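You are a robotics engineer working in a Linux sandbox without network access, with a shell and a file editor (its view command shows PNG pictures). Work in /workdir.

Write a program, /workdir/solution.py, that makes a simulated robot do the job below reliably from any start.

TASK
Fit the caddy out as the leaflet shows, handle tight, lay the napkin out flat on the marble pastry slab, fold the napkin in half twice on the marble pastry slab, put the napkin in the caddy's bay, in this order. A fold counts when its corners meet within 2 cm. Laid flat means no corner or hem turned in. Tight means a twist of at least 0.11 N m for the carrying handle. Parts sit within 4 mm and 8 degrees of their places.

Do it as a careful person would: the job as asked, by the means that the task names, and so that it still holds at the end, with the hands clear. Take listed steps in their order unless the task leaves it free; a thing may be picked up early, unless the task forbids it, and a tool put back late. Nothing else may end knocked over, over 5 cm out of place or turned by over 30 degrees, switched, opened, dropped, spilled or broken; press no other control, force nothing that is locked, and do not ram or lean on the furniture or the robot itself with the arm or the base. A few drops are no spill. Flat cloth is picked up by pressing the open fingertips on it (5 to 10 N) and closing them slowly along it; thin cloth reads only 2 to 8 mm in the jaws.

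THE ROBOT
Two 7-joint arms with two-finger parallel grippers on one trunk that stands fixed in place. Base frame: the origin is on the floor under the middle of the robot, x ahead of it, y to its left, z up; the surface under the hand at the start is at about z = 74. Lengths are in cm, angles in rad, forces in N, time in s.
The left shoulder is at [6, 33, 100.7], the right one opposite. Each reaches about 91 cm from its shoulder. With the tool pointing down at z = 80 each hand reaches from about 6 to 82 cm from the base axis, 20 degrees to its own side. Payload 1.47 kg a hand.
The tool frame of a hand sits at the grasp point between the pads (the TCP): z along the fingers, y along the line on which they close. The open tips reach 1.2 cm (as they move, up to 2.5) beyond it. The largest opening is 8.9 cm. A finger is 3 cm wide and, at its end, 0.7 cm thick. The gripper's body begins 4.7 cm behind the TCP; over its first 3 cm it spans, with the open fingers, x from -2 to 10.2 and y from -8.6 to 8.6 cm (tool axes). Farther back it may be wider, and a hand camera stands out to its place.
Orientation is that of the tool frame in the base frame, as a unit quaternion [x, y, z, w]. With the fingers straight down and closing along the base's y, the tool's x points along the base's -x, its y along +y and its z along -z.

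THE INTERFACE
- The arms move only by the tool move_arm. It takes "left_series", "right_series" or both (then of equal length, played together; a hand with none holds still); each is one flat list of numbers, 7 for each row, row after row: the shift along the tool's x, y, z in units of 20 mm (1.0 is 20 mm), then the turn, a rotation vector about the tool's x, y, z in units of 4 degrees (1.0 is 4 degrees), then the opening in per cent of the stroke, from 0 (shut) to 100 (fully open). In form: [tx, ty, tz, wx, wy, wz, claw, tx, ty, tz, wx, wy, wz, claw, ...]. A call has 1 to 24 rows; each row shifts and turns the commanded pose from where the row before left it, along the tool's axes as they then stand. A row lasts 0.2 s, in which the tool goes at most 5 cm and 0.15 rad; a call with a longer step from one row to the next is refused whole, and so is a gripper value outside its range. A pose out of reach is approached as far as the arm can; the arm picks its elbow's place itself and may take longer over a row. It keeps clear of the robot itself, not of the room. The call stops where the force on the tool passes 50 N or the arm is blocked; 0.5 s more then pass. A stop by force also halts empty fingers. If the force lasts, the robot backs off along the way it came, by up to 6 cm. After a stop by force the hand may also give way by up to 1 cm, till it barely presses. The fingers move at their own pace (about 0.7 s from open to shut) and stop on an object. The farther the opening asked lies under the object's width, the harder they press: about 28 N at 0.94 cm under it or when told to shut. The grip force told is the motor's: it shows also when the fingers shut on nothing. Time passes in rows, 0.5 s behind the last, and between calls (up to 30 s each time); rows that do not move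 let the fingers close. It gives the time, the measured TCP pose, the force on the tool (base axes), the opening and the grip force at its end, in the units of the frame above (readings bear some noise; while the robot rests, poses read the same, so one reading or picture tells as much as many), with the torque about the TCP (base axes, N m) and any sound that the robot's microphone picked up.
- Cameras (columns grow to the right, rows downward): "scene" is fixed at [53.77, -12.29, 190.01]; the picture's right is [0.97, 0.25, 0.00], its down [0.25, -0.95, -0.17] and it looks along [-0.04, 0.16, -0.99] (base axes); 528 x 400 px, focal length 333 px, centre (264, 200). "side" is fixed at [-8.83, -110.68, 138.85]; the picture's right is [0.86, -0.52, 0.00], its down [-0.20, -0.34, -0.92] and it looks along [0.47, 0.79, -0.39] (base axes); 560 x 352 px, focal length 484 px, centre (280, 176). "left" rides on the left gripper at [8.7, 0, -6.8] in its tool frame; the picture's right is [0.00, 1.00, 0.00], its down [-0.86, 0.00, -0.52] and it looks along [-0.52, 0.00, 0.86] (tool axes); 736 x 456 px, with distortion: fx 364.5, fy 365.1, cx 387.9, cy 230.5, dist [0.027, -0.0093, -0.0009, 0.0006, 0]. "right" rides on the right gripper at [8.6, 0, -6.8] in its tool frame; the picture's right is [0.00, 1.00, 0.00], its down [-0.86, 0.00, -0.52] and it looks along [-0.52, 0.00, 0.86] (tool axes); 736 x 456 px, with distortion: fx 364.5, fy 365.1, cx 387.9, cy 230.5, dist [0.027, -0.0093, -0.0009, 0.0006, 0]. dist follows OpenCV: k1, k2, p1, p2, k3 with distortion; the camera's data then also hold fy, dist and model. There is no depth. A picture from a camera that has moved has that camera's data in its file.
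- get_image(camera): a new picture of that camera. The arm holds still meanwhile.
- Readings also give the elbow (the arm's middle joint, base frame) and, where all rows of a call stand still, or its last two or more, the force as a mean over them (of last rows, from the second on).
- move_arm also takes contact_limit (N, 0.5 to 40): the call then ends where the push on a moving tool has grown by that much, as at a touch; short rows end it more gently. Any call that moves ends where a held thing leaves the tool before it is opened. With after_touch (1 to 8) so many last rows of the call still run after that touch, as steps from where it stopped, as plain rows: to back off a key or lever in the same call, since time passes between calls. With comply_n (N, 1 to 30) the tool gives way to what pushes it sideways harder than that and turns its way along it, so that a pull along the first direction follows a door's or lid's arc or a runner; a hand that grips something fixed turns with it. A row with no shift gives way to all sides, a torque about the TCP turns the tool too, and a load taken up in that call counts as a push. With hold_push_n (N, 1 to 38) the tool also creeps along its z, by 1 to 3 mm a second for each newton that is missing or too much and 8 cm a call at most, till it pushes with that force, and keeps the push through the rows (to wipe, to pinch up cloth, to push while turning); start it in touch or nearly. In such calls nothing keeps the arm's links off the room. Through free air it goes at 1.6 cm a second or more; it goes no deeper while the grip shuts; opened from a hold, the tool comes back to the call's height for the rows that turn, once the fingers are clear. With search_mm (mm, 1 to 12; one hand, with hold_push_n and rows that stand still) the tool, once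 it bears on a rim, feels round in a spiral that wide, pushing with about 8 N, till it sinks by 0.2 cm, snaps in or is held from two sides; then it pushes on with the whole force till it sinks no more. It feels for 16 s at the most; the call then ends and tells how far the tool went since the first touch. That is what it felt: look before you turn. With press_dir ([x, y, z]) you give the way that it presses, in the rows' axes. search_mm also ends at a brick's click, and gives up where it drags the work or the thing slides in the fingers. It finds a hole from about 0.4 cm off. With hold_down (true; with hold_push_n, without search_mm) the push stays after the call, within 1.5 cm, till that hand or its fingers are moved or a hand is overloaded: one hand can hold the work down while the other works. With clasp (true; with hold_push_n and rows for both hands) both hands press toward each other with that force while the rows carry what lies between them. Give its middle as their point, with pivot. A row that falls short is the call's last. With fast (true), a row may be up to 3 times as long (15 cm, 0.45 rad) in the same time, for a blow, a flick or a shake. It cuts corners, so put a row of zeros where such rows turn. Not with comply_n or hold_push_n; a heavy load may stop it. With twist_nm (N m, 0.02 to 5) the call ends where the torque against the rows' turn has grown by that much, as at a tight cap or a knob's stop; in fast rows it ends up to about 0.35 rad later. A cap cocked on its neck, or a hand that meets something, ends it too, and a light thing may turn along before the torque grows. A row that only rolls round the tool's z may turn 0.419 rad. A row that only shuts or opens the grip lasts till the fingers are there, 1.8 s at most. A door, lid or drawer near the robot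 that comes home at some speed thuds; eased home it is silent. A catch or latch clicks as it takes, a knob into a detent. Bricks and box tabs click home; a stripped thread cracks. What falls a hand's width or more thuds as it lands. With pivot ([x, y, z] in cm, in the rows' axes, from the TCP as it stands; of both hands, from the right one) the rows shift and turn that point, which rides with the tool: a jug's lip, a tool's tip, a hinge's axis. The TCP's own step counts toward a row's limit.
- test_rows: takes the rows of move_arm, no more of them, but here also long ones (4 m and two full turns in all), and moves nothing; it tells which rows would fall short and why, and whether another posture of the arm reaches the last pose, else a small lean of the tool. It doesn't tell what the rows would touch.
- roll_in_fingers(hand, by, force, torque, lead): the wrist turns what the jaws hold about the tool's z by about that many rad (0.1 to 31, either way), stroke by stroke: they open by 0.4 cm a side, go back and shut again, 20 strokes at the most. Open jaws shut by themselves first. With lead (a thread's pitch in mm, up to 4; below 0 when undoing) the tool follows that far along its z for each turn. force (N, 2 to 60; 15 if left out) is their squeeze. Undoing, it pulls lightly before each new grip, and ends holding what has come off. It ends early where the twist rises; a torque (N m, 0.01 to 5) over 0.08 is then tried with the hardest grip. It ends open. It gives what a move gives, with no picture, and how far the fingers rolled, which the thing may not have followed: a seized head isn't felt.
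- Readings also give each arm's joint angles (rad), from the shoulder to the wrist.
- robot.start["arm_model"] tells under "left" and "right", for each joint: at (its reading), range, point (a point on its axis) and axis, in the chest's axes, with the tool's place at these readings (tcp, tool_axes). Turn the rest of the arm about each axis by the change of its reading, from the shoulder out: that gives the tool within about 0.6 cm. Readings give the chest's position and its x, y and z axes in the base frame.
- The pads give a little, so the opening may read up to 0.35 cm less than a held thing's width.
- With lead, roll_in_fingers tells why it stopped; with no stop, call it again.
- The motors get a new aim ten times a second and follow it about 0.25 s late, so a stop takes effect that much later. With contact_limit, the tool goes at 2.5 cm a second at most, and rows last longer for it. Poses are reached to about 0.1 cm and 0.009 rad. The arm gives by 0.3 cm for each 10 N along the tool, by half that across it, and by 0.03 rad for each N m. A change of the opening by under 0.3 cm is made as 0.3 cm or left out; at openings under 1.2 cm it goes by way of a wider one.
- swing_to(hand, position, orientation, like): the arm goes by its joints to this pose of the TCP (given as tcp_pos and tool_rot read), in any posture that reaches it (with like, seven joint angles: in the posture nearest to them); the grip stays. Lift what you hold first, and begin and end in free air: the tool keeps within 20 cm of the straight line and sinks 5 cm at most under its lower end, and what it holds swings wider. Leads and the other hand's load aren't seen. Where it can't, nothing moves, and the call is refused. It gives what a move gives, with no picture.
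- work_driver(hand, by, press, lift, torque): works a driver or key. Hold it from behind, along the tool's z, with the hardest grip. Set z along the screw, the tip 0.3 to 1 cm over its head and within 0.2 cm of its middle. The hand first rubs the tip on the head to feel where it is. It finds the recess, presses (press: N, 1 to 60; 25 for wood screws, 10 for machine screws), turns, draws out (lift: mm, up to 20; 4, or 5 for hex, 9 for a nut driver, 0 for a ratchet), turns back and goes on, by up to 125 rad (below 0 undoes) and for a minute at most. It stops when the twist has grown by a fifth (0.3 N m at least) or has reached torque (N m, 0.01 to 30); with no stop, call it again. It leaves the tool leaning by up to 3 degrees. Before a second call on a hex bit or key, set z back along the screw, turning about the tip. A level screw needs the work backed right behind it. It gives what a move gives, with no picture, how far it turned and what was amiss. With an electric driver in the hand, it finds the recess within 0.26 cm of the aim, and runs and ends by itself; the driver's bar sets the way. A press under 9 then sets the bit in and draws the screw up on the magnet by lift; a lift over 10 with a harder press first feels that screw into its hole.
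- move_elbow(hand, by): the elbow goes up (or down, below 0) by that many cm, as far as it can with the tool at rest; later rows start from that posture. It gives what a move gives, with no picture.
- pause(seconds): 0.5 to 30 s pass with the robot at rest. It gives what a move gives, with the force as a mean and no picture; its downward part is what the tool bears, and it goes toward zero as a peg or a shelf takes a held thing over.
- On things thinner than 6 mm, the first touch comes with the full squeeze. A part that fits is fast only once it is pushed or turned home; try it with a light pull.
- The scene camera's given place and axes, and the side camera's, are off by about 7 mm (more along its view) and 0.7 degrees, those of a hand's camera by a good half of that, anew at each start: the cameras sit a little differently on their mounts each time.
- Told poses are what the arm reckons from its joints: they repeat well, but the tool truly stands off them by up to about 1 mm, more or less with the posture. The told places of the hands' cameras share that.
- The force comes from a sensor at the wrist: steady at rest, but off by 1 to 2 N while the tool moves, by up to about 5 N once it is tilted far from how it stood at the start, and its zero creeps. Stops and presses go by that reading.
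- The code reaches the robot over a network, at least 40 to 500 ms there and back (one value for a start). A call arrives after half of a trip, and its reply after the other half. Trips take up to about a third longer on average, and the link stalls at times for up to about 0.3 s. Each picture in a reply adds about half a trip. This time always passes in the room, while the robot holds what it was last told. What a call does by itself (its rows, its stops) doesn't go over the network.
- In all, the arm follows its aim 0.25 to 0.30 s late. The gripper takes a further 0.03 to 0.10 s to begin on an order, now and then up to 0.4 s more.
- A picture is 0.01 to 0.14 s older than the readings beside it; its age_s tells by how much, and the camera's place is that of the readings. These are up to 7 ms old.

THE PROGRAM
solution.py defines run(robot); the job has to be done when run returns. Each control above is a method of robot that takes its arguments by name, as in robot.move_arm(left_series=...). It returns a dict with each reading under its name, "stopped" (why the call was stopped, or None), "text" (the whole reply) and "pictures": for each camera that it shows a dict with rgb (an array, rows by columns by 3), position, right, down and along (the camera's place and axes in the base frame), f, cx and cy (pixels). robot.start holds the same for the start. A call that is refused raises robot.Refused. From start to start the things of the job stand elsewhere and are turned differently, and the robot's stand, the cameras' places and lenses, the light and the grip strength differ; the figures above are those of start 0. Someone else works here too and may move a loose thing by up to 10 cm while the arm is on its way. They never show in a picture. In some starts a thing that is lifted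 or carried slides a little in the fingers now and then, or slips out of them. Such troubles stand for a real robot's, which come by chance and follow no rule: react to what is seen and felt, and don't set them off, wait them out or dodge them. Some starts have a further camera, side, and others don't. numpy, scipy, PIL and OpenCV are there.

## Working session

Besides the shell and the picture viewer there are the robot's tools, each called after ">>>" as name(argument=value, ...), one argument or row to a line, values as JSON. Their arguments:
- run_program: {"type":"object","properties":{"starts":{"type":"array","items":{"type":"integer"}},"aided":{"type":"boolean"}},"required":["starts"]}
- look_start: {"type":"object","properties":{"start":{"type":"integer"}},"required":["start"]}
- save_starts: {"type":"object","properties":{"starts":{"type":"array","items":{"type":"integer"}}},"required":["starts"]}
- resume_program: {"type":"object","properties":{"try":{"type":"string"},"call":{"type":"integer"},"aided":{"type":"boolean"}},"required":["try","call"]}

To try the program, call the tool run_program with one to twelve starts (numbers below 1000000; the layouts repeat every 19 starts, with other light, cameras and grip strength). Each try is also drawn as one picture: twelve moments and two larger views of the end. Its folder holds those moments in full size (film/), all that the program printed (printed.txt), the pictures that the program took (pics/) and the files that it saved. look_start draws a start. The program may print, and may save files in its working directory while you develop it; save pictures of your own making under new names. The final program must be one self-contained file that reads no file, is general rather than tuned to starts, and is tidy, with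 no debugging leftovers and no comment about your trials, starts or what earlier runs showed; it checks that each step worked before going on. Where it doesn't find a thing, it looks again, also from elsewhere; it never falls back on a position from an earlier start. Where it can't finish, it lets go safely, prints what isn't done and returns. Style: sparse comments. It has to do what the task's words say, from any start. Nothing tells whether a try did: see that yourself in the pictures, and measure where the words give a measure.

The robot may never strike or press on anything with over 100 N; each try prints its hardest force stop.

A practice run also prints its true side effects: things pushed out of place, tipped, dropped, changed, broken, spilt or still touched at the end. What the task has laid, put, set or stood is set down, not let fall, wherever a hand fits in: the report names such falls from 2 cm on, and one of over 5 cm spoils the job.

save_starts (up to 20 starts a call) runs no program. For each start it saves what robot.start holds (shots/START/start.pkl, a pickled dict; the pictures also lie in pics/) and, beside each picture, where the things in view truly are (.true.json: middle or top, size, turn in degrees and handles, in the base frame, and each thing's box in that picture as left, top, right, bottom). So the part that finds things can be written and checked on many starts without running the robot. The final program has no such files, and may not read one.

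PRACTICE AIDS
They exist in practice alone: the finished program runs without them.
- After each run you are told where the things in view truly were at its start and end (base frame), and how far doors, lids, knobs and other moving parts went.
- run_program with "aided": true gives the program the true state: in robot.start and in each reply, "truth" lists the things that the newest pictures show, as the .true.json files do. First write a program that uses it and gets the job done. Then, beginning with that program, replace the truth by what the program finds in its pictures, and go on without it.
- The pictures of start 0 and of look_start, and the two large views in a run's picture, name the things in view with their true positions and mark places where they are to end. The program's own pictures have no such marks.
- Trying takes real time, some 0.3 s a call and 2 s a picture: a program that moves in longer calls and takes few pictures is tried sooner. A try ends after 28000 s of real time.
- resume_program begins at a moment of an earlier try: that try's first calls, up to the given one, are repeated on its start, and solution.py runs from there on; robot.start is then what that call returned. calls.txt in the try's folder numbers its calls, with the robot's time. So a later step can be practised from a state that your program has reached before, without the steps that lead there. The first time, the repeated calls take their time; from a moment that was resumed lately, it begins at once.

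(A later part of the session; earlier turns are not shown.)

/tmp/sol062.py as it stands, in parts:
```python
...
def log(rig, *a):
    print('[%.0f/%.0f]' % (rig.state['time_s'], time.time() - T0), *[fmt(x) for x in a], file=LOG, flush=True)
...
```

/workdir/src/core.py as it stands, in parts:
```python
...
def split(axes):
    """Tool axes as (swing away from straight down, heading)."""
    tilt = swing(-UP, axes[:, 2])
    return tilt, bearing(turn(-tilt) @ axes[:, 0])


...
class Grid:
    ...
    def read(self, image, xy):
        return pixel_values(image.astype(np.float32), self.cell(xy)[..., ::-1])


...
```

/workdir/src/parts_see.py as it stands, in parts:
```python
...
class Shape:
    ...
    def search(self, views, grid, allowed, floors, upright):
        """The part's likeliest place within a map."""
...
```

```bash
cd /workdir; for s in 99 100 103 104 111 107 109 125; do echo == $s; awk '/LAY slide/&&!f{f=1} f{print} /GAP [0-9]+ 2 /{exit}' runs/064_start$s/log.txt | grep -v STAGE | cut -c1-330; done
```

```text
== 99
[268/764] LAY slide [46.45, -42.21] 1 0.0 sense 1 ['right'] to [-8.02, -20.81] 0 lean [0.01] [0.01] best [0, 'slide'] tag [2.0, 4.0, False, 0] q1 [0.7, 0.0] cpu 0.02 tests [1, 1]
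[289/810] LOOK 24 open 0.49 top 75.0 gaps [0.5, 1.3, 31.7, 32.1, 32.6, 33.0] z [-0.9, -1.7, 0.1, 0.2] local [[-0.5, -16.6], [-0.2, -15.6], [0.3, 16.3], [0.5, 15.9]] area 0.49 size [31.99, 16.39] edges [31.91, 16.6, 31.95, 16.2] dents [0.5, 0.2, 0.2, 0.1] cut 0 hems [[32, 1.0], [17, 2.0], [24, 1.0], [32, 1.0]]
[289/810] jut 2.13 -0.0
[289/811] LAY fold [46.57, -54.62] -90 0.0 sense -1 ['right'] to [-7.91, 3.48] 90 lean [1.2] [0.6] best [0, 'fold'] tag [1.63, 5.5, -0.36, 1.2] q1 [0.7, -0.1] cpu 0.02 tests [1]
[297/823] side True -0.2 [2.0, -1.4, -0.5]
[300/833] widths [0.21]
[302/844] widths [0.21]
[307/873] widths [0.21]
[310/891] RELEASED 25 fold -1 1.63 [[1.5, 8.5, 0.1], [-5.6, 0.3, 0.3], [1.3, 8.3, 0.2], [1.6, 8.6, 0.2]]
[317/902] UNWIND right [2.1, 0.7, -2.7, 2.0, 0.4, 1.5, -0.3]
[321/909]  unwound right [-0.3, -0.6, -0.0, 2.0, -0.0, 1.4, 0.0]
[322/910] LOOK 26 open 0.26 top 75.9 gaps [0.2, 0.3, 0.4, 10.5, 10.8, 10.9] z [0.2, 0.3, 0.1, 0.2] local [[-1.9, -2.2], [5.3, 6.1], [-1.8, -2.1], [-1.6, -1.9]] area 0.26 size [16.54, 16.8] edges [16.77, 16.89, 16.26, 16.68] dents [0.3, 0.1, 0.7, 0.4] cut 0 hems [[17, 2.0], [17, 2.0], [16, 1.5], [17, 1.5]]
[331/926] GAP 28 2 10.91 6.380000114440918 m 0.3400000035762787 doubt 0.0 seen [[-0.1, 3.3], [0.4, 0.2], [0.2, 0.0], [0.3, 0.0]] q [[7.0, 7.6, 0.3], [0.3, -0.2, 0.2], [-0.0, -0.5, 0.2], [0.1, -0.4, 0.1]]
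== 100
[337/855] LAY slide [51.26, -29.39] 0 0.0 sense 1 ['right'] to [-8.21, -20.79] 0 lean [0.01] [0.01] best [0, 'slide'] tag [2.0, 4.0, False, 0] q1 [1.0, 0.9] cpu 0.02 tests [1, 1]
[358/916] LOOK 26 open 0.49 top 74.7 gaps [0.2, 0.7, 32.4, 32.5, 32.7, 32.8] z [0.1, -1.3, -0.7, 0.2] local [[0.3, 16.2], [-0.3, -16.4], [-0.3, -16.1], [0.4, 16.3]] area 0.49 size [32.23, 16.4] edges [32.54, 16.45, 31.93, 16.33] dents [0.2, 0.2, 0.4, 0.3] cut 0 hems [[33, 1.0], [16, 2.0], [33, 1.0]]
[358/916] jut 1.89 -0.01
[358/917] LAY slide [51.37, -39.8] -1 0.0 sense 1 ['right'] to [-8.15, -20.79] 0 lean [0.01] [0.01] best [0, 'slide'] tag [2.0, 4.0, False, 0] q1 [1.0, 0.5] cpu 0.01 tests [1, 1]
[377/966] LOOK 28 open 0.48 top 74.8 gaps [0.1, 0.6, 32.2, 32.2, 32.4, 32.5] z [0.1, -1.6, -1.0, 0.2] local [[0.3, 16.1], [-0.3, -16.2], [-0.3, -16.0], [0.3, 16.1]] area 0.48 size [31.81, 16.39] edges [31.97, 16.4, 31.58, 16.37] dents [0.3, 0.3, 0.3, 0.2] cut 0 hems [[32, 1.0], [16, 2.0], [33, 1.0]]
[377/966] jut 2.24 -0.01
[377/967] LAY fold [51.38, -44.41] -91 0.0 sense -1 ['right'] to [-7.78, 3.28] 89 lean [1.2] [0.6] best [0, 'fold'] tag [1.74, 5.5, -0.36, 1.2] q1 [1.0, 0.5] cpu 0.02 tests [1]
[385/987] side True 0.08 [-0.6, -1.1, 0.3]
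[388/1010] widths [0.2]
[389/1025] widths [0.2]
[395/1076] widths [0.2]
[398/1107] RELEASED 29 fold -1 1.74 [[1.1, 8.1, 0.1], [-3.6, -0.0, 0.3], [1.2, 8.1, 0.2], [0.5, 8.0, 1.2]]
[402/1114] LOOK 30 open 0.26 top 76.3 gaps [0.1, 1.2, 1.3, 9.1, 9.4, 9.5] z [0.1, 0.3, 1.2, 0.2] local [[-1.3, -2.1], [3.4, 6.1], [-0.7, -2.0], [-1.4, -2.1]] area 0.25 size [16.5, 16.61] edges [16.74, 16.67, 16.27, 16.4] dents [0.3, 0.2, 0.2, 0.4] cut 0 hems [[16, 2.0], [16, 2.0], [17, 2.0], [17, 2.0]]
[410/1128] GAP 32 2 9.47 1.7799999713897705 m 0.6399999856948853 doubt 0.0 seen [[0.1, -0.1], [0.2, 0.3], [-0.1, 0.1], [0.0, 0.3]] q [[0.7, 0.2, 1.2], [4.8, 8.1, 0.3], [-0.0, 0.1, 0.2], [0.1, 0.1, 0.1]]
== 103
[508/1423] LAY slide [47.05, -34.38] 0 0.0 sense 1 ['right'] to [-7.57, -20.81] 0 lean [0.01] [0.01] best [0, 'slide'] tag [2.0, 4.0, False, 0] q1 [1.4, -0.4] cpu 0.02 tests [1, 1]
[531/1479] UNWIND left [1.6, -0.5, -1.1, 1.5, 2.5, -1.7, -2.5]
[537/1486]  unwound left [-0.3, -0.6, -0.0, 2.0, -0.0, 1.4, 0.0]
[538/1488] LOOK 29 open 0.51 top 75.6 gaps [0.6, 0.7, 32.9, 33.1, 33.1, 33.4] z [-0.9, -1.5, 0.1, 0.4] local [[-0.2, -16.5], [-0.3, -16.7], [-0.1, 16.4], [0.5, 16.7]] area 0.48 size [31.86, 16.36] edges [30.99, 16.54, 32.3, 16.16] dents [0.2, 0.2, 0.6, 0.4] cut 0 hems [[33, 0.5], [16, 1.5], [33, 1.0]]
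[538/1488] jut 2.3 -0.01
[538/1488] LAY fold [47.03, -49.42] -90 0.0 sense -1 ['right'] to [-7.52, 3.13] 90 lean [1.2] [0.6] best [0, 'fold'] tag [1.8, 5.5, -0.36, 1.2] q1 [-0.3, -0.3] cpu 0.02 tests [1]
[545/1508] side True -0.05 [1.0, -1.0, 1.1]
[548/1523] widths [0.24]
[550/1533] widths [0.24]
[555/1569] widths [0.24]
[558/1589] RELEASED 30 fold -1 1.8 [[-1.2, 8.3, 0.1], [1.4, 8.4, 0.1], [-0.9, 8.4, 0.2], [1.1, 8.7, 0.1]]
[562/1595] LOOK 31 open 0.27 top 75.5 gaps [0.3, 0.4, 2.0, 2.3, 2.3, 2.6] z [0.1, 0.1, 0.1, 0.2] local [[-1.0, -0.3], [-1.3, 0.0], [1.3, 0.2], [1.0, 0.1]] area 0.26 size [17.25, 16.5] edges [17.59, 16.24, 17.01, 16.68] dents [0.5, 0.4, 0.3, 0.1] cut 0 hems [[17, 2.0], [17, 1.5], [16, 2.0], [18, 1.5]]
[571/1608] GAP 33 2 2.6 0.8 m 0.949999988079071 doubt 0.0 seen [[-0.0, 0.1], [0.1, 0.3], [-0.1, 0.9], [0.1, 0.5]] q [[2.1, -0.1, 0.2], [-0.2, -0.0, 0.1], [0.1, -0.4, 0.1], [2.4, 0.0, 0.1]]
== 104
[572/1532] LAY slide [41.29, -33.86] 6 0.0 sense 1 ['right'] to [-2.72, -20.8] 0 lean [0.01] [0.01] best [0, 'slide'] tag [2.0, 4.0, False, 0] q1 [0.6, 0.0] cpu 0.02 tests [1, 1]
[593/1580] LOOK 36 open 0.48 top 77.9 gaps [1.8, 1.9, 30.4, 32.0, 32.0, 33.6] z [0.1, 0.8, 0.1, 0.0] local [[-1.3, -15.1], [1.1, 15.2], [0.6, 16.8], [-0.4, -16.8]] area 0.47 size [33.14, 15.58] edges [32.8, 13.74, 33.48, 17.36] dents [1.7, 0.8, 0.0, 0.5] cut 0 hems [[34, 0.0], [9, 0.0]]
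[593/1580] jut 1.25 0.0
[593/1581] LAY slide [41.95, -44.17] 0 0.0 sense 1 ['right'] to [-2.62, -20.8] 0 lean [0.01] [0.01] best [0, 'slide'] tag [2.0, 4.0, False, 0] q1 [0.6, -0.0] cpu 0.02 tests [1, 1]
[612/1616] LOOK 38 open 0.47 top 77.9 gaps [1.8, 1.9, 30.4, 32.0, 32.1, 33.6] z [-0.1, 0.8, 0.1, -0.2] local [[-1.3, -15.1], [1.1, 15.2], [0.6, 16.8], [-0.4, -16.8]] area 0.47 size [32.92, 15.46] edges [32.84, 13.67, 33.09, 17.27] dents [1.6, 0.8, 0.0, 0.4] cut 0 hems [[33, 0.0], [10, 0.0]]
[612/1616] jut 2.24 0.0
[612/1617] LAY fold [42.0, -49.42] -90 0.0 sense -1 ['right'] to [-2.63, 3.28] 90 lean [1.2] [0.6] best [0, 'fold'] tag [1.74, 5.5, -0.36, 1.2] q1 [0.6, 0.0] cpu 0.02 tests [1]
[620/1626] side True 0.01 [0.2, -1.8, 0.3]
[623/1635] widths [0.2]
[624/1645] widths [0.2]
[629/1673] widths [0.2]
[633/1689] RELEASED 39 fold -1 1.74 [[1.5, 7.5, 0.1], [0.5, 8.1, 1.5], [0.5, 7.0, 0.6], [-0.9, 9.4, 0.5]]
[640/1702] UNWIND right [2.0, 0.7, -2.6, 2.0, 0.4, 1.5, -0.4]
[644/1706]  unwound right [-0.3, -0.6, -0.0, 2.0, -0.0, 1.4, 0.0]
[646/1708] LOOK 40 open 0.25 top 76.7 gaps [1.2, 1.4, 1.8, 2.2, 2.8, 3.1] z [0.5, 0.6, 0.1, 1.5] local [[1.3, -1.4], [-0.1, 1.0], [-1.1, 0.5], [-0.1, -0.1]] area 0.25 size [16.35, 16.22] edges [16.78, 16.02, 16.32, 16.85] dents [0.2, 0.5, 0.1, 1.6] cut 0 hems [[16, 1.5], [17, 2.0], [15, 1.5], [16, 2.0]]
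[654/1719] GAP 42 2 3.09 2.42 m 0.9399999976158142 doubt 0.0 seen [[1.0, 0.4], [0.9, 1.4], [0.8, 2.1], [-0.0, 2.5]] q [[1.0, 1.2, 1.5], [1.1, 2.3, 0.6], [2.3, -0.1, 0.5], [0.0, 1.8, 0.1]]
== 111
[381/1181] LAY slide [47.31, -39.65] 0 0.0 sense 1 ['right'] to [2.88, -20.8] 0 lean [0.01] [0.01] best [0, 'slide'] tag [2.0, 4.0, False, 0] q1 [-0.3, 0.9] cpu 0.02 tests [1, 1]
[406/1235] UNWIND right [1.0, 0.5, -2.0, 1.5, -2.5, -1.7, 2.6]
[412/1243]  unwound right [-0.3, -0.6, -0.0, 2.0, -0.0, 1.4, 0.0]
[414/1244] LOOK 27 open 0.52 top 77.3 gaps [0.7, 1.4, 32.3, 32.6, 32.8, 33.0] z [0.5, 0.1, -1.4, -0.1] local [[0.6, -16.5], [0.1, -16.1], [-0.6, 16.2], [-0.2, 16.5]] area 0.49 size [32.99, 16.28] edges [32.6, 16.39, 33.32, 16.22] dents [0.7, 0.3, 0.4, 1.6] cut 0 hems [[31, 1.0], [16, 2.0], [13, 0.5], [33, 1.5], [29, 1.0]]
[414/1244] jut 1.98 0.01
[414/1245] LAY fold [47.43, -54.36] -89 0.0 sense -1 ['right'] to [2.72, 3.8] 91 lean [1.2] [0.6] best [0, 'fold'] tag [1.48, 5.5, -0.36, 1.2] q1 [-0.3, -0.3] cpu 0.02 tests [1]
[421/1254] side True -0.0 [1.1, -1.3, -0.2]
[424/1265] widths [0.23]
[426/1277] widths [0.2]
[431/1314] widths [0.2]
[435/1332] RELEASED 28 fold -1 1.48 [[1.0, -7.7, 1.1], [0.9, -8.3, 0.1], [-1.7, -4.5, 0.2], [1.2, -7.9, 0.4]]
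[438/1338] LOOK 29 open 0.26 top 77.6 gaps [0.6, 0.8, 1.2, 4.3, 4.5, 4.6] z [0.4, 0.1, 1.1, 0.2] local [[-0.8, 0.8], [-0.5, 1.2], [-0.6, 0.6], [2.0, -2.6]] area 0.25 size [16.48, 16.36] edges [16.58, 16.06, 16.38, 16.82] dents [0.2, 0.4, 0.2, 0.3] cut 0 hems [[16, 2.0], [17, 2.0], [16, 2.0], [17, 2.0]]
[446/1349] GAP 31 2 4.61 0.67 m 0.8999999761581421 doubt 0.0 seen [[0.2, -0.1], [0.2, 0.4], [-0.3, -0.0], [0.4, -0.1]] q [[0.3, 0.3, 1.1], [0.2, 0.1, 0.4], [2.9, 3.5, 0.2], [0.5, -0.3, 0.1]]
== 107
[383/1083] LAY slide [48.44, -24.58] 0 0.0 sense 1 ['right'] to [3.69, -20.79] 0 lean [0.01] [0.01] best [0, 'slide'] tag [2.0, 4.0, False, 0] q1 [-0.2, -1.1] cpu 0.02 tests [1, 1]
[406/1170] LOOK 26 open 0.5 top 74.9 gaps [1.0, 1.6, 32.4, 32.5, 33.4, 33.5] z [0.5, 0.2, 0.1, -1.1] local [[-0.4, 16.5], [0.5, -16.0], [0.4, -17.0], [-0.4, 16.4]] area 0.49 size [16.41, 32.51] edges [16.23, 32.78, 16.55, 31.93] dents [0.1, 0.1, 0.1, 0.3] cut 0 hems [[33, 2.0], [16, 2.0], [15, 2.0], [29, 1.0], [33, 2.0], [12, 1.
[406/1170] jut 1.88 0.0
[406/1171] LAY slide [48.54, -34.72] 0 0.0 sense 1 ['right'] to [3.86, -20.79] 0 lean [0.01] [0.01] best [0, 'slide'] tag [2.0, 4.0, False, 0] q1 [-0.2, -1.0] cpu 0.01 tests [1, 1]
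[426/1220] LOOK 28 open 0.49 top 74.9 gaps [1.0, 1.8, 32.2, 32.6, 33.1, 33.6] z [0.1, 0.2, 0.1, -1.6] local [[-0.5, 16.7], [0.5, -15.9], [0.5, -16.9], [-0.5, 16.2]] area 0.49 size [16.44, 31.86] edges [16.35, 32.49, 16.5, 31.02] dents [0.1, 0.1, 0.1, 0.2] cut 0 hems [[33, 2.0], [17, 2.0], [16, 1.0], [33, 2.0], [15, 2.0], [3, 1.0
[426/1220] jut 2.23 0.01
[426/1221] LAY fold [48.74, -39.34] -89 0.0 sense -1 ['right'] to [3.71, 3.29] 91 lean [1.2] [0.6] best [0, 'fold'] tag [1.73, 5.5, -0.36, 1.2] q1 [-0.2, -1.0] cpu 0.02 tests [1]
[435/1239] side True 0.07 [-0.4, -1.3, 0.4]
[438/1253] widths [1.33]
[440/1263] widths [1.33]
[446/1299] widths [0.18]
[450/1322] RELEASED 29 fold -1 1.73 [[1.3, -7.5, 1.2], [1.2, -8.3, 0.1], [1.9, -7.9, 0.1], [0.4, -8.2, 0.2]]
[454/1329] LOOK 30 open 0.26 top 75.9 gaps [0.8, 0.8, 1.3, 1.4, 1.5, 1.5] z [0.1, 0.2, 0.1, 1.2] local [[-0.7, -0.1], [0.8, 0.2], [0.0, 0.3], [-0.1, -0.5]] area 0.25 size [16.57, 16.43] edges [16.41, 16.24, 16.69, 16.57] dents [0.0, 0.3, 0.6, 0.1] cut 0 hems [[17, 2.0], [17, 2.0], [16, 2.0], [17, 2.0]]
[464/1344] GAP 32 2 1.53 0.4 m 0.9100000262260437 doubt 0.0 seen [[-0.0, 0.1], [0.1, 0.2], [0.3, -0.1], [-0.0, -0.0]] q [[0.0, 0.7, 1.2], [1.0, -0.1, 0.2], [-0.6, 0.3, 0.1], [0.2, -0.1, 0.1]]
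== 109
[284/738] LAY slide [44.69, -26.94] 0 0.0 sense 1 ['right'] to [0.05, -20.8] 0 lean [0.01] [0.01] best [0, 'slide'] tag [2.0, 4.0, False, 0] q1 [-0.3, 1.5] cpu 0.02 tests [1, 1]
[303/786] LOOK 26 open 0.5 top 74.9 gaps [0.6, 0.8, 32.7, 33.0, 33.0, 33.3] z [-0.8, -1.1, 0.1, 0.7] local [[-0.5, -16.3], [-0.1, -16.6], [0.0, 16.4], [0.5, 16.6]] area 0.48 size [32.03, 16.34] edges [31.77, 16.37, 32.28, 16.31] dents [0.4, 0.3, 0.1, 0.2] cut 0 hems [[33, 2.0], [16, 2.0], [16, 1.0], [16, 2.0], [32, 2.0]]
[303/786] jut 2.0 -0.02
[303/786] LAY fold [44.6, -39.53] -91 0.0 sense -1 ['right'] to [0.47, 3.74] 89 lean [1.2] [0.6] best [0, 'fold'] tag [1.5, 5.5, -0.36, 1.2] q1 [-0.3, 0.6] cpu 0.02 tests [1]
[311/800] side True -0.16 [-0.1, -0.8, 0.4]
[314/811] widths [0.25]
[316/821] widths [0.2]
[321/851] widths [0.2]
[324/868] RELEASED 27 fold -1 1.5 [[1.1, 8.5, 0.1], [1.2, 7.9, 0.6], [1.3, 8.1, 0.5], [1.2, 8.2, 0.6]]
[328/874] LOOK 28 open 0.26 top 75.5 gaps [0.2, 0.2, 0.3, 0.6, 0.6, 0.8] z [0.6, 0.6, 0.1, 0.5] local [[0.0, -0.0], [-0.0, 0.3], [0.1, -0.3], [-0.1, 0.1]] area 0.25 size [16.38, 16.7] edges [16.81, 16.77, 15.98, 16.61] dents [0.1, 0.3, 0.3, 0.4] cut 0 hems [[16, 2.0], [17, 2.0], [16, 2.0], [17, 2.0]]
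[336/884] GAP 30 2 0.79 0.49 m 0.9300000071525574 doubt 0.0 seen [[0.3, 0.1], [0.2, 0.3], [-0.1, -0.0], [0.2, -0.0]] q [[0.2, 0.1, 0.6], [0.2, -0.2, 0.6], [0.1, -0.1, 0.5], [0.3, -0.5, 0.1]]
== 125
[468/1302] LAY slide [47.42, -38.64] 1 0.0 sense 1 ['right'] to [-7.25, -20.8] 0 lean [0.01] [0.01] best [0, 'slide'] tag [2.0, 4.0, False, 0] q1 [0.7, 0.3] cpu 0.02 tests [1, 1]
[492/1366] LOOK 28 open 0.5 top 75.4 gaps [0.4, 0.9, 32.9, 33.0, 33.3, 33.4] z [-0.3, -0.9, 0.1, 0.3] local [[-0.3, -16.6], [0.3, -16.5], [0.0, 16.8], [0.0, 16.4]] area 0.5 size [33.18, 16.3] edges [33.17, 16.24, 33.05, 16.38] dents [0.3, 0.2, 0.1, 0.3] cut 0 hems [[33, 2.0], [16, 2.0], [16, 2.0], [34, 2.0]]
[492/1366] jut 1.93 -0.01
[492/1367] LAY fold [47.48, -54.5] -91 0.0 sense -1 ['right'] to [-6.92, 3.89] 89 lean [1.2] [0.6] best [0, 'fold'] tag [1.43, 5.5, -0.36, 1.2] q1 [0.7, 0.1] cpu 0.02 tests [1]
[500/1379] side True -0.01 [-0.3, -0.7, -0.3]
[504/1389] widths [0.23]
[506/1402] widths [0.23]
[512/1440] widths [0.23]
[516/1457] RELEASED 29 fold -1 1.43 [[0.9, 8.5, 0.1], [1.4, 7.8, 0.4], [0.7, 8.5, 0.4], [1.4, 8.7, 0.4]]
[525/1470] UNWIND right [1.9, 0.8, -2.6, 2.0, 0.5, 1.6, -0.5]
[529/1476]  unwound right [-0.3, -0.6, -0.0, 2.0, -0.0, 1.4, 0.0]
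[531/1478] LOOK 30 open 0.26 top 75.7 gaps [0.4, 0.6, 0.7, 0.9, 0.9, 1.0] z [0.4, 0.4, 0.1, 0.4] local [[-0.3, -0.3], [-0.3, 0.6], [0.2, -0.1], [0.4, -0.1]] area 0.26 size [16.75, 16.5] edges [16.92, 16.5, 16.6, 16.51] dents [0.2, 0.6, 0.5, 0.1] cut 0 hems [[17, 1.5], [17, 2.0], [17, 1.0], [17, 1.5]]
[539/1491] GAP 32 2 0.99 0.63 m 0.949999988079071 doubt 0.0 seen [[-0.0, -0.0], [0.4, 0.4], [0.0, -0.1], [0.0, 0.3]] q [[-0.2, -0.4, 0.4], [0.5, -0.2, 0.4], [-0.2, 0.5, 0.4], [0.3, -0.2, 0.1]]
```

```bash
cd /workdir; cat cv2_.py c13.py; echo; grep -A7 "GAP 2[0-9] 1\|GAP 30 1" runs/064_start96/log.txt | head -24 | cut -c1-300; echo; awk '/LAY slide/&&!f{f=1} f{print}' runs/064_start105/log.txt | grep -v STAGE | head -40 | cut -c1-330
```

```text
"""python cv2_.py RUN cols scale start:k,k : full raw pictures with true corners"""
import sys; from lv import *
ns=lib('core'); ims=[];L=[]
for a in sys.argv[4:]:
    s,ks=a.split(':')
    for k in ks.split(','):
        v=load(glob.glob(f'runs/{sys.argv[1]}*_start{s}/view_{int(k):03d}_*.pkl')[0],ns); im=v.rgb[:,:,::-1].copy()
        if 'napkin' in v.truth:
            for q in v.truth['napkin']['own_corners']:
                p=v.project(np.array(q)); 
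                if abs(p).max()<2000: cv2.circle(im,tuple(int(t) for t in p),3,(0,0,255),1)
        ims.append(im); L.append(f'{s}#{k} {v.hand}')
mont(ims,int(sys.argv[2]),'/tmp/a.png',L,float(sys.argv[3]))
# raw crops: c13.py RUN COLS start:k ...
from lv import *
ns=lib('core'); globals().update(ns)
run=sys.argv[1]; N=int(sys.argv[2]); ims=[];lab=[]; W=1800//N; H=float(os.environ.get('CROP',21))
for a in sys.argv[3:]:
    s,ks=a.split(':')
    for k in ks.split(','):
        v=load(glob.glob(f'runs/{run}_start{s}/view_{int(k):03d}_*.pkl')[0],ns); n=v.truth['napkin']; q=np.array(n['own_corners'])
        g=Grid(n['centre'],H,2*H/W,74.2); im=np.ascontiguousarray(v.sample(v.rgb,g.points))
        im=top(im)
        for i,p in enumerate(q):
            c=g.cell(p); c=(int(im.shape[1]-1-c[1]),int(im.shape[0]-1-c[0])); cv2.circle(im,c,2,(0,0,255),-1); cv2.putText(im,'%d:%.1f'%(i,p[2]-74),(c[0]-18,c[1]-6),0,0.45,(255,0,0),1)
        ims.append(im[:W,:W]); lab.append(f"{s}#{k} {n['lies_open']} top{n['top_z']-74:.1f}")
mont(ims,N,'/tmp/a.png',lab)

[510/1637] GAP 28 1 0.2 0.91 m 0.9200000166893005 doubt 0.0 seen [[-0.4, -0.2], [-0.1, 0.2], [0.0, 0.6]] q [[-0.1, 0.2, 0.6], [-0.1, 0.2, 0.4]]
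[518/1650] GAP 30 1 0.79 0.85 m 0.949999988079071 doubt 0.0 seen [[-0.5, 0.2], [0.3, 0.0], [-0.2, 0.3]] q [[0.3, -0.2, 0.5], [-0.4, 0.0, 0.2]]
[518/1650] jut -6.72 -0.02
[518/1658] LAY hem [57.48, -25.79] -1 24.0 sense 1 ['left', 'right'] to [15.2, -0.51] 0 lean [0.01, 0.01] [0.16, 0.0] best [33, 'hem'] tag [6.2, 4.0, False, 0] q1 [-0.8, -2.1] cpu 0.3 tests ['right row 3, 4, 5, 6, 7, 8, 9, 10, 11, 12, 13, 14,', 'right row 3, 4, 5, 6, 7, 8, 9, 10, 11, 12, 13, 14,', '
[537/1719] widths [0.2, 0.2]
[539/1728] widths [0.2, 0.2]
[549/1778] widths [0.2, 0.2]
[552/1792] LAY stroke [61.17, -24.95] 0 24.0 sense 1 ['left', 'right'] to [11.6, -0.51] 0 lean [0.24, 0.01] [0.24, 0.01] best [0, 'stroke'] tag [7.8, 8.1, True, -0.02] q1 [0.4, -2.6] cpu 0.08 tests [1]
[576/1843]   ! stopped in row 2 (right hand): the held thing left the tool; the commanded pose is now the measured one

[352/1005] LAY slide [57.38, -42.18] -1 0.0 sense 1 ['right'] to [3.64, -20.78] 0 lean [0.01] [0.01] best [0, 'slide'] tag [2.0, 4.0, False, 0] q1 [-0.3, 0.7] cpu 0.02 tests [1, 1]
[373/1063] LOOK 25 open 0.5 top 77.1 gaps [0.9, 1.1, 32.3, 32.6, 32.9, 33.1] z [0.1, 0.2, -0.5, -1.5] local [[-0.5, -16.2], [0.3, -16.5], [0.0, 16.1], [0.2, 16.6]] area 0.48 size [32.31, 16.24] edges [32.08, 15.98, 32.66, 16.44] dents [0.3, 0.7, 0.6, 0.4] cut 0 hems [[30, 0.0], [15, 0.5], [32, 0.5]]
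[373/1063] jut 2.0 -0.04
[373/1064] LAY fold [53.42, -54.56] -92 0.0 sense -1 ['right'] to [4.65, 3.74] 88 lean [1.2] [0.6] best [0, 'fold'] tag [1.5, 5.5, -0.36, 1.2] q1 [-0.3, 0.3] cpu 0.02 tests [1]
[378/1070]   ! right hand out of reach, approached as far as the arm can: row 15 (row 15: the arm is stretched; short by 2.4 cm and 0.0 rad) [-0.3, -0.6, -0.0, 2.4, -0.0, 1.2, 0.0] [-0.8, 1.6, -0.6, 0.4, 1.3, 2.2, -0.8]
   HALTED ('a pose is out of reach',)
[378/1070] HALT a pose is out of reach
[385/1084] LOOK 27 open 0.5 top 77.1 gaps [0.9, 1.1, 32.3, 32.6, 32.9, 33.1] z [0.1, 0.2, -0.5, -1.5] local [[-0.5, -16.2], [0.3, -16.5], [0.0, 16.1], [0.2, 16.6]] area 0.48 size [32.24, 16.26] edges [32.02, 16.01, 32.49, 16.42] dents [0.4, 0.7, 0.9, 0.3] cut 0 hems [[29, 0.0], [15, 0.5], [32, 0.5]]
[385/1084] jut 1.95 -0.04
[385/1084] NO PLAN [[0, 'fold']]
[385/1085] LAY slide [53.55, -50.02] -2 0.0 sense 1 ['right'] to [-0.35, -20.8] 0 lean [0.01] [0.01] best [0, 'slide'] tag [2.0, 4.0, False, 0] q1 [-0.3, 0.3] cpu 0.02 tests [1, 1]
[405/1136] LOOK 29 open 0.48 top 77.1 gaps [0.8, 1.1, 30.4, 30.6, 30.7, 30.9] z [0.1, 0.2, -2.3, -3.3] local [[-2.3, -14.9], [-1.6, -15.3], [1.8, 15.3], [2.1, 14.9]] area 0.46 size [31.08, 16.2] edges [28.7, 16.19, 32.94, 16.64] dents [0.1, 0.7, 0.9, 0.7] cut 0 hems [[29, 0.0], [15, 0.5], [4, 1.0], [29, 1.5]]
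[405/1136] jut 2.82 -0.15
[405/1137] LAY slide [49.42, -50.97] -8 0.0 sense 1 ['right'] to [-1.17, -20.81] 0 lean [0.01] [0.01] best [0, 'slide'] tag [2.0, 4.0, False, 0] q1 [-0.3, 0.3] cpu 0.01 tests [1, 1]
[424/1179] LOOK 31 open 0.49 top 77.1 gaps [0.9, 1.1, 30.1, 30.4, 30.4, 30.7] z [0.1, 0.2, -2.5, -3.5] local [[-2.7, -14.7], [-1.9, -15.1], [2.2, 15.2], [2.4, 14.7]] area 0.45 size [31.14, 16.14] edges [28.39, 16.25, 32.93, 16.61] dents [0.2, 0.8, 0.9, 0.7] cut 0 hems [[29, 0.0], [15, 0.5], [8, 1.0], [29, 1.5]]
[424/1179] jut 2.91 -0.17
[424/1181] LAY slide [48.57, -51.08] -10 0.0 sense 1 ['right'] to [-2.14, -20.81] 0 lean [0.01] [0.01] best [0, 'slide'] tag [2.0, 4.0, False, 0] q1 [-0.3, 0.3] cpu 0.01 tests [1, 1]
[444/1223] LOOK 33 open 0.48 top 77.1 gaps [0.9, 0.9, 29.5, 29.8, 29.9, 30.2] z [0.1, 0.2, -2.8, -3.6] local [[-3.0, -14.3], [-2.3, -14.8], [2.7, 14.8], [2.7, 14.4]] area 0.45 size [31.04, 16.17] edges [28.23, 16.32, 32.96, 16.63] dents [0.2, 0.8, 0.9, 0.7] cut 0 hems [[29, 0.0], [8, 1.0], [15, 0.5], [29, 1.5]]
[444/1223] jut 2.97 -0.2
[444/1225] LAY slide [47.61, -51.17] -11 0.0 sense 1 ['right'] to [-3.25, -20.81] 0 lean [0.01] [0.01] best [0, 'slide'] tag [2.0, 4.0, False, 0] q1 [-0.3, 0.3] cpu 0.01 tests [1, 1]
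[464/1267] LOOK 35 open 0.48 top 77.1 gaps [0.9, 0.9, 29.2, 29.5, 29.6, 30.0] z [0.1, 0.2, -2.7, -3.4] local [[-3.4, -14.1], [-2.7, -14.6], [3.1, 14.6], [3.0, 14.1]] area 0.45 size [31.16, 16.13] edges [27.98, 16.42, 33.26, 16.67] dents [0.2, 0.9, 1.1, 0.8] cut 0 hems [[29, 0.0], [8, 1.0], [15, 0.5], [29, 1.5]]
[464/1268] NO PLAN [[32, 'part'], [29, 'part']]
[464/1275] LAY tip [55.93, -27.89] 0 0.0 sense 1 ['right'] to [23.86, -10.57] -30 lean [0.01] [0.0] best [0, 'tip'] tag [6.5, 4.6, False, 0.0] q1 [-0.3, 0.3] cpu 5.07 tests [1]
[482/1317] widths [0.22]
[483/1325] widths [0.22]
[492/1361] widths [0.22]
[500/1374] LOOK 36 open 0.54 top 78.7 gaps [7.2, 15.5, 15.9, 26.0, 29.3, 41.9] z [0.1, 0.1, 0.3, 1.3] area 0.56 size [19.1, 34.55] edges [19.15, 35.7, 20.17, 32.21] dents [1.3, 0.5, 2.9, 6.9, 13.6, 13.1, 3.8, 1.2, 1.2, 3.0, 13.1, 13.6] cut 0 hems [[14, 1.0], [15, 1.0], [18, 0.0]]
[500/1380] LAY part [43.81, -32.52] -162 10.98 sense 1 ['right', 'left'] to [-19.04, 5.25] -180 lean [0.36, 0.24] [0.36, 0.24] best [13, 'part'] tag [3.4, 4.0, True, 0.02] q1 [-0.3, 0.6] cpu 4.26 tests [1]
[519/1420] widths [0.25, 0.22]
[520/1427] widths [0.22, 0.22]
[528/1465] widths [0.22, 0.14]
[541/1489] LOOK 37 open 0.73 top 77.2 gaps [17.7, 24.9, 26.4, 28.8, 32.8, 42.1] z [0.4, 0.1, 0.5, 0.3] area 0.76 size [31.59, 27.45] edges [32.31, 29.53, 31.48, 24.69] dents [4.3, 7.0, 4.8, 2.0, 0.9, 1.3, 0.5, 4.8, 7.0, 0.9, 1.3, 1.5] cut 0 hems [[32, 1.0], [16, 1.0], [28, 2.0], [8, 1.0]]
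[541/1496] LAY turn [45.42, -27.97] 46 0.0 sense 1 ['right'] to [5.25, -1.92] 120 lean [0.01] [0.0] best [0, 'turn'] tag [3.5, 7.0, False, 0] q1 [-0.6, 0.9] cpu 3.95 tests [1]
[565/1554] LOOK 38 open 0.7 top 76.8 gaps [18.4, 21.1, 26.9, 30.8, 31.6, 39.2] z [0.7, 0.1, 0.5, 0.4] area 0.71 size [29.71, 27.21] edges [29.3, 30.33, 30.82, 22.79] dents [2.3, 8.2, 4.7, 2.3, 3.3, 2.6, 0.8, 4.7, 8.2, 0.6, 2.6, 3.3] cut 0 hems [[31, 1.0], [27, 1.5], [13, 0.5], [11, 0.5], [19, 0.5]]
[565/1556] LAY hem [45.83, -28.83] 157 26.61 sense 1 ['right', 'left'] to [-17.0, -2.56] -180 lean [0.02, 0.02] [0.0, 0.0] best [28, 'hem'] tag [3.4, 4.0, True, 0.02] q1 [-0.6, 0.4] cpu 0.21 tests [1]
[581/1586] widths [0.32, 0.5]
[583/1593] widths [0.25, 0.14]
[599/1630] LOOK 39 open 0.73 top 76.7 gaps [18.2, 21.9, 27.0, 30.8, 32.6, 39.9] z [0.4, 0.1, 0.5, 1.2] area 0.74 size [30.49, 27.48] edges [29.55, 30.75, 32.0, 22.97] dents [2.5, 7.9, 4.4, 2.3, 2.8, 1.7, 1.3, 4.4, 7.9, 0.6, 1.7, 2.8] cut 0 hems [[11, 1.0], [20, 1.0], [32, 1.5], [29, 0.5], [27, 1.0], [11, 0.5]]
[599/1633] LAY hem [45.55, -29.51] 157 27.93 sense 1 ['right', 'left'] to [-17.0, -2.56] -180 lean [0.02, 0.02] [0.0, 0.0] best [31, 'hem'] tag [3.4, 4.0, True, 0.02] q1 [-0.6, 0.3] cpu 0.31 tests [1, 1]
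[615/1666] widths [0.25, 0.14]
```

```bash
cd /workdir; CROP=19 python c13.py 064 6 99:24,26 100:28,30 111:27,29 103:29,31 107:28,30 109:26,28 125:28,30 105:25,29 104:24,30
```

```text
(no output)
```

View /tmp/a.png

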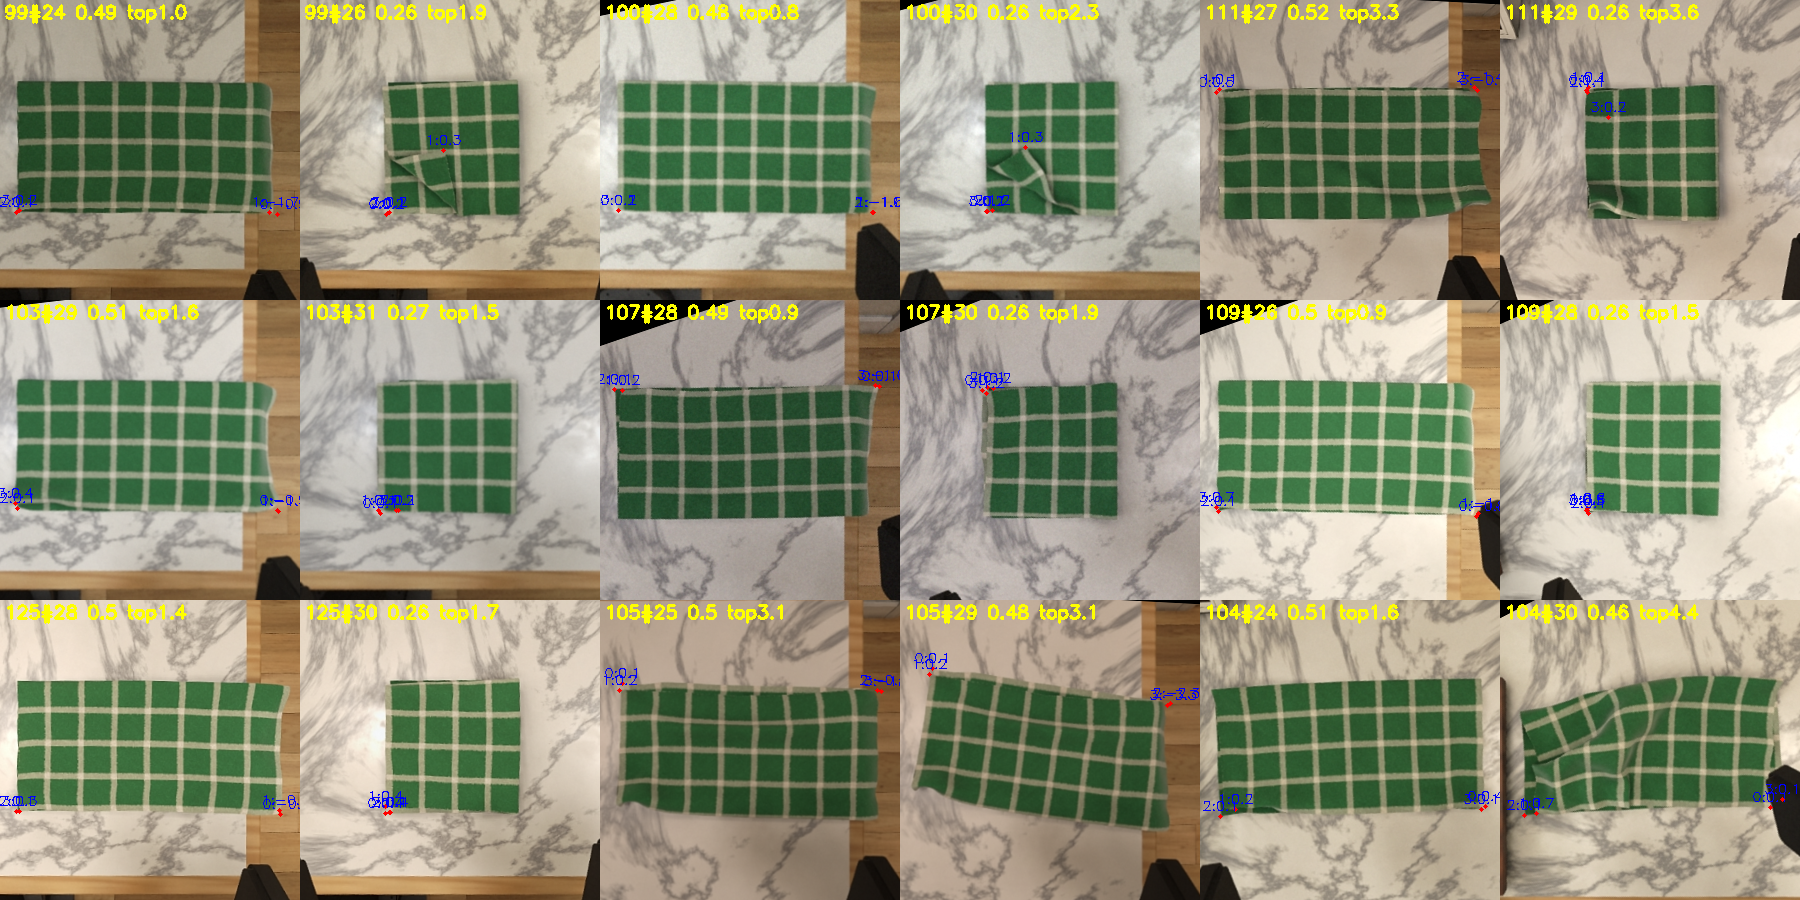

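```bash
cd /workdir; cat > q9.py <<'EOF'
import sys,glob,re,ast,numpy as np
for run in sys.argv[1:]:
  for d in sorted(glob.glob(f'runs/{run}_start*')):
    L=open(d+'/log.txt').read().split('\n'); last=None; kind=None
    for i,l in enumerate(L):
        if ' LOOK ' in l and 'gaps' in l:
            g=lambda k:ast.literal_eval(re.search(k+r' (\[\[.*?\]\]|\[.*?\])',l)[1])
            cur=dict(n=l.split()[2],gaps=g('gaps'),z=g(' z'),top=float(re.search(r'top (\S+)',l)[1])-74,loc=g('local') if 'local' in l else None)
            if kind: print(d[5:],kind,'#',last['n'],cur['n'],'jut',jut,'before z',last['z'],'g',last['gaps'][:2] if kind=='fold' else last['gaps'][-1],'top %.1f'%last['top'],'w',w,'-> gap',cur['gaps'][-1],'top %.1f'%cur['top'],cur['loc'],cur['z']); kind=None
            last=cur
        if ' jut ' in l: jut=l.split()[2]
        if 'LAY fold' in l or 'LAY stow' in l: kind=l.split()[2]; w=[]
        if kind and 'widths' in l: w.append(l.split()[2][1:-1])
EOF
python q9.py 058 059 060 061 062 063 064 2>&1 | sort -k2,2 -s | cut -c1-260
```

```text
                                                           ^^^
  File "/workdir/q9.py", line 9, in <module>
Traceback (most recent call last):
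NameError: name 'jut' is not defined
```

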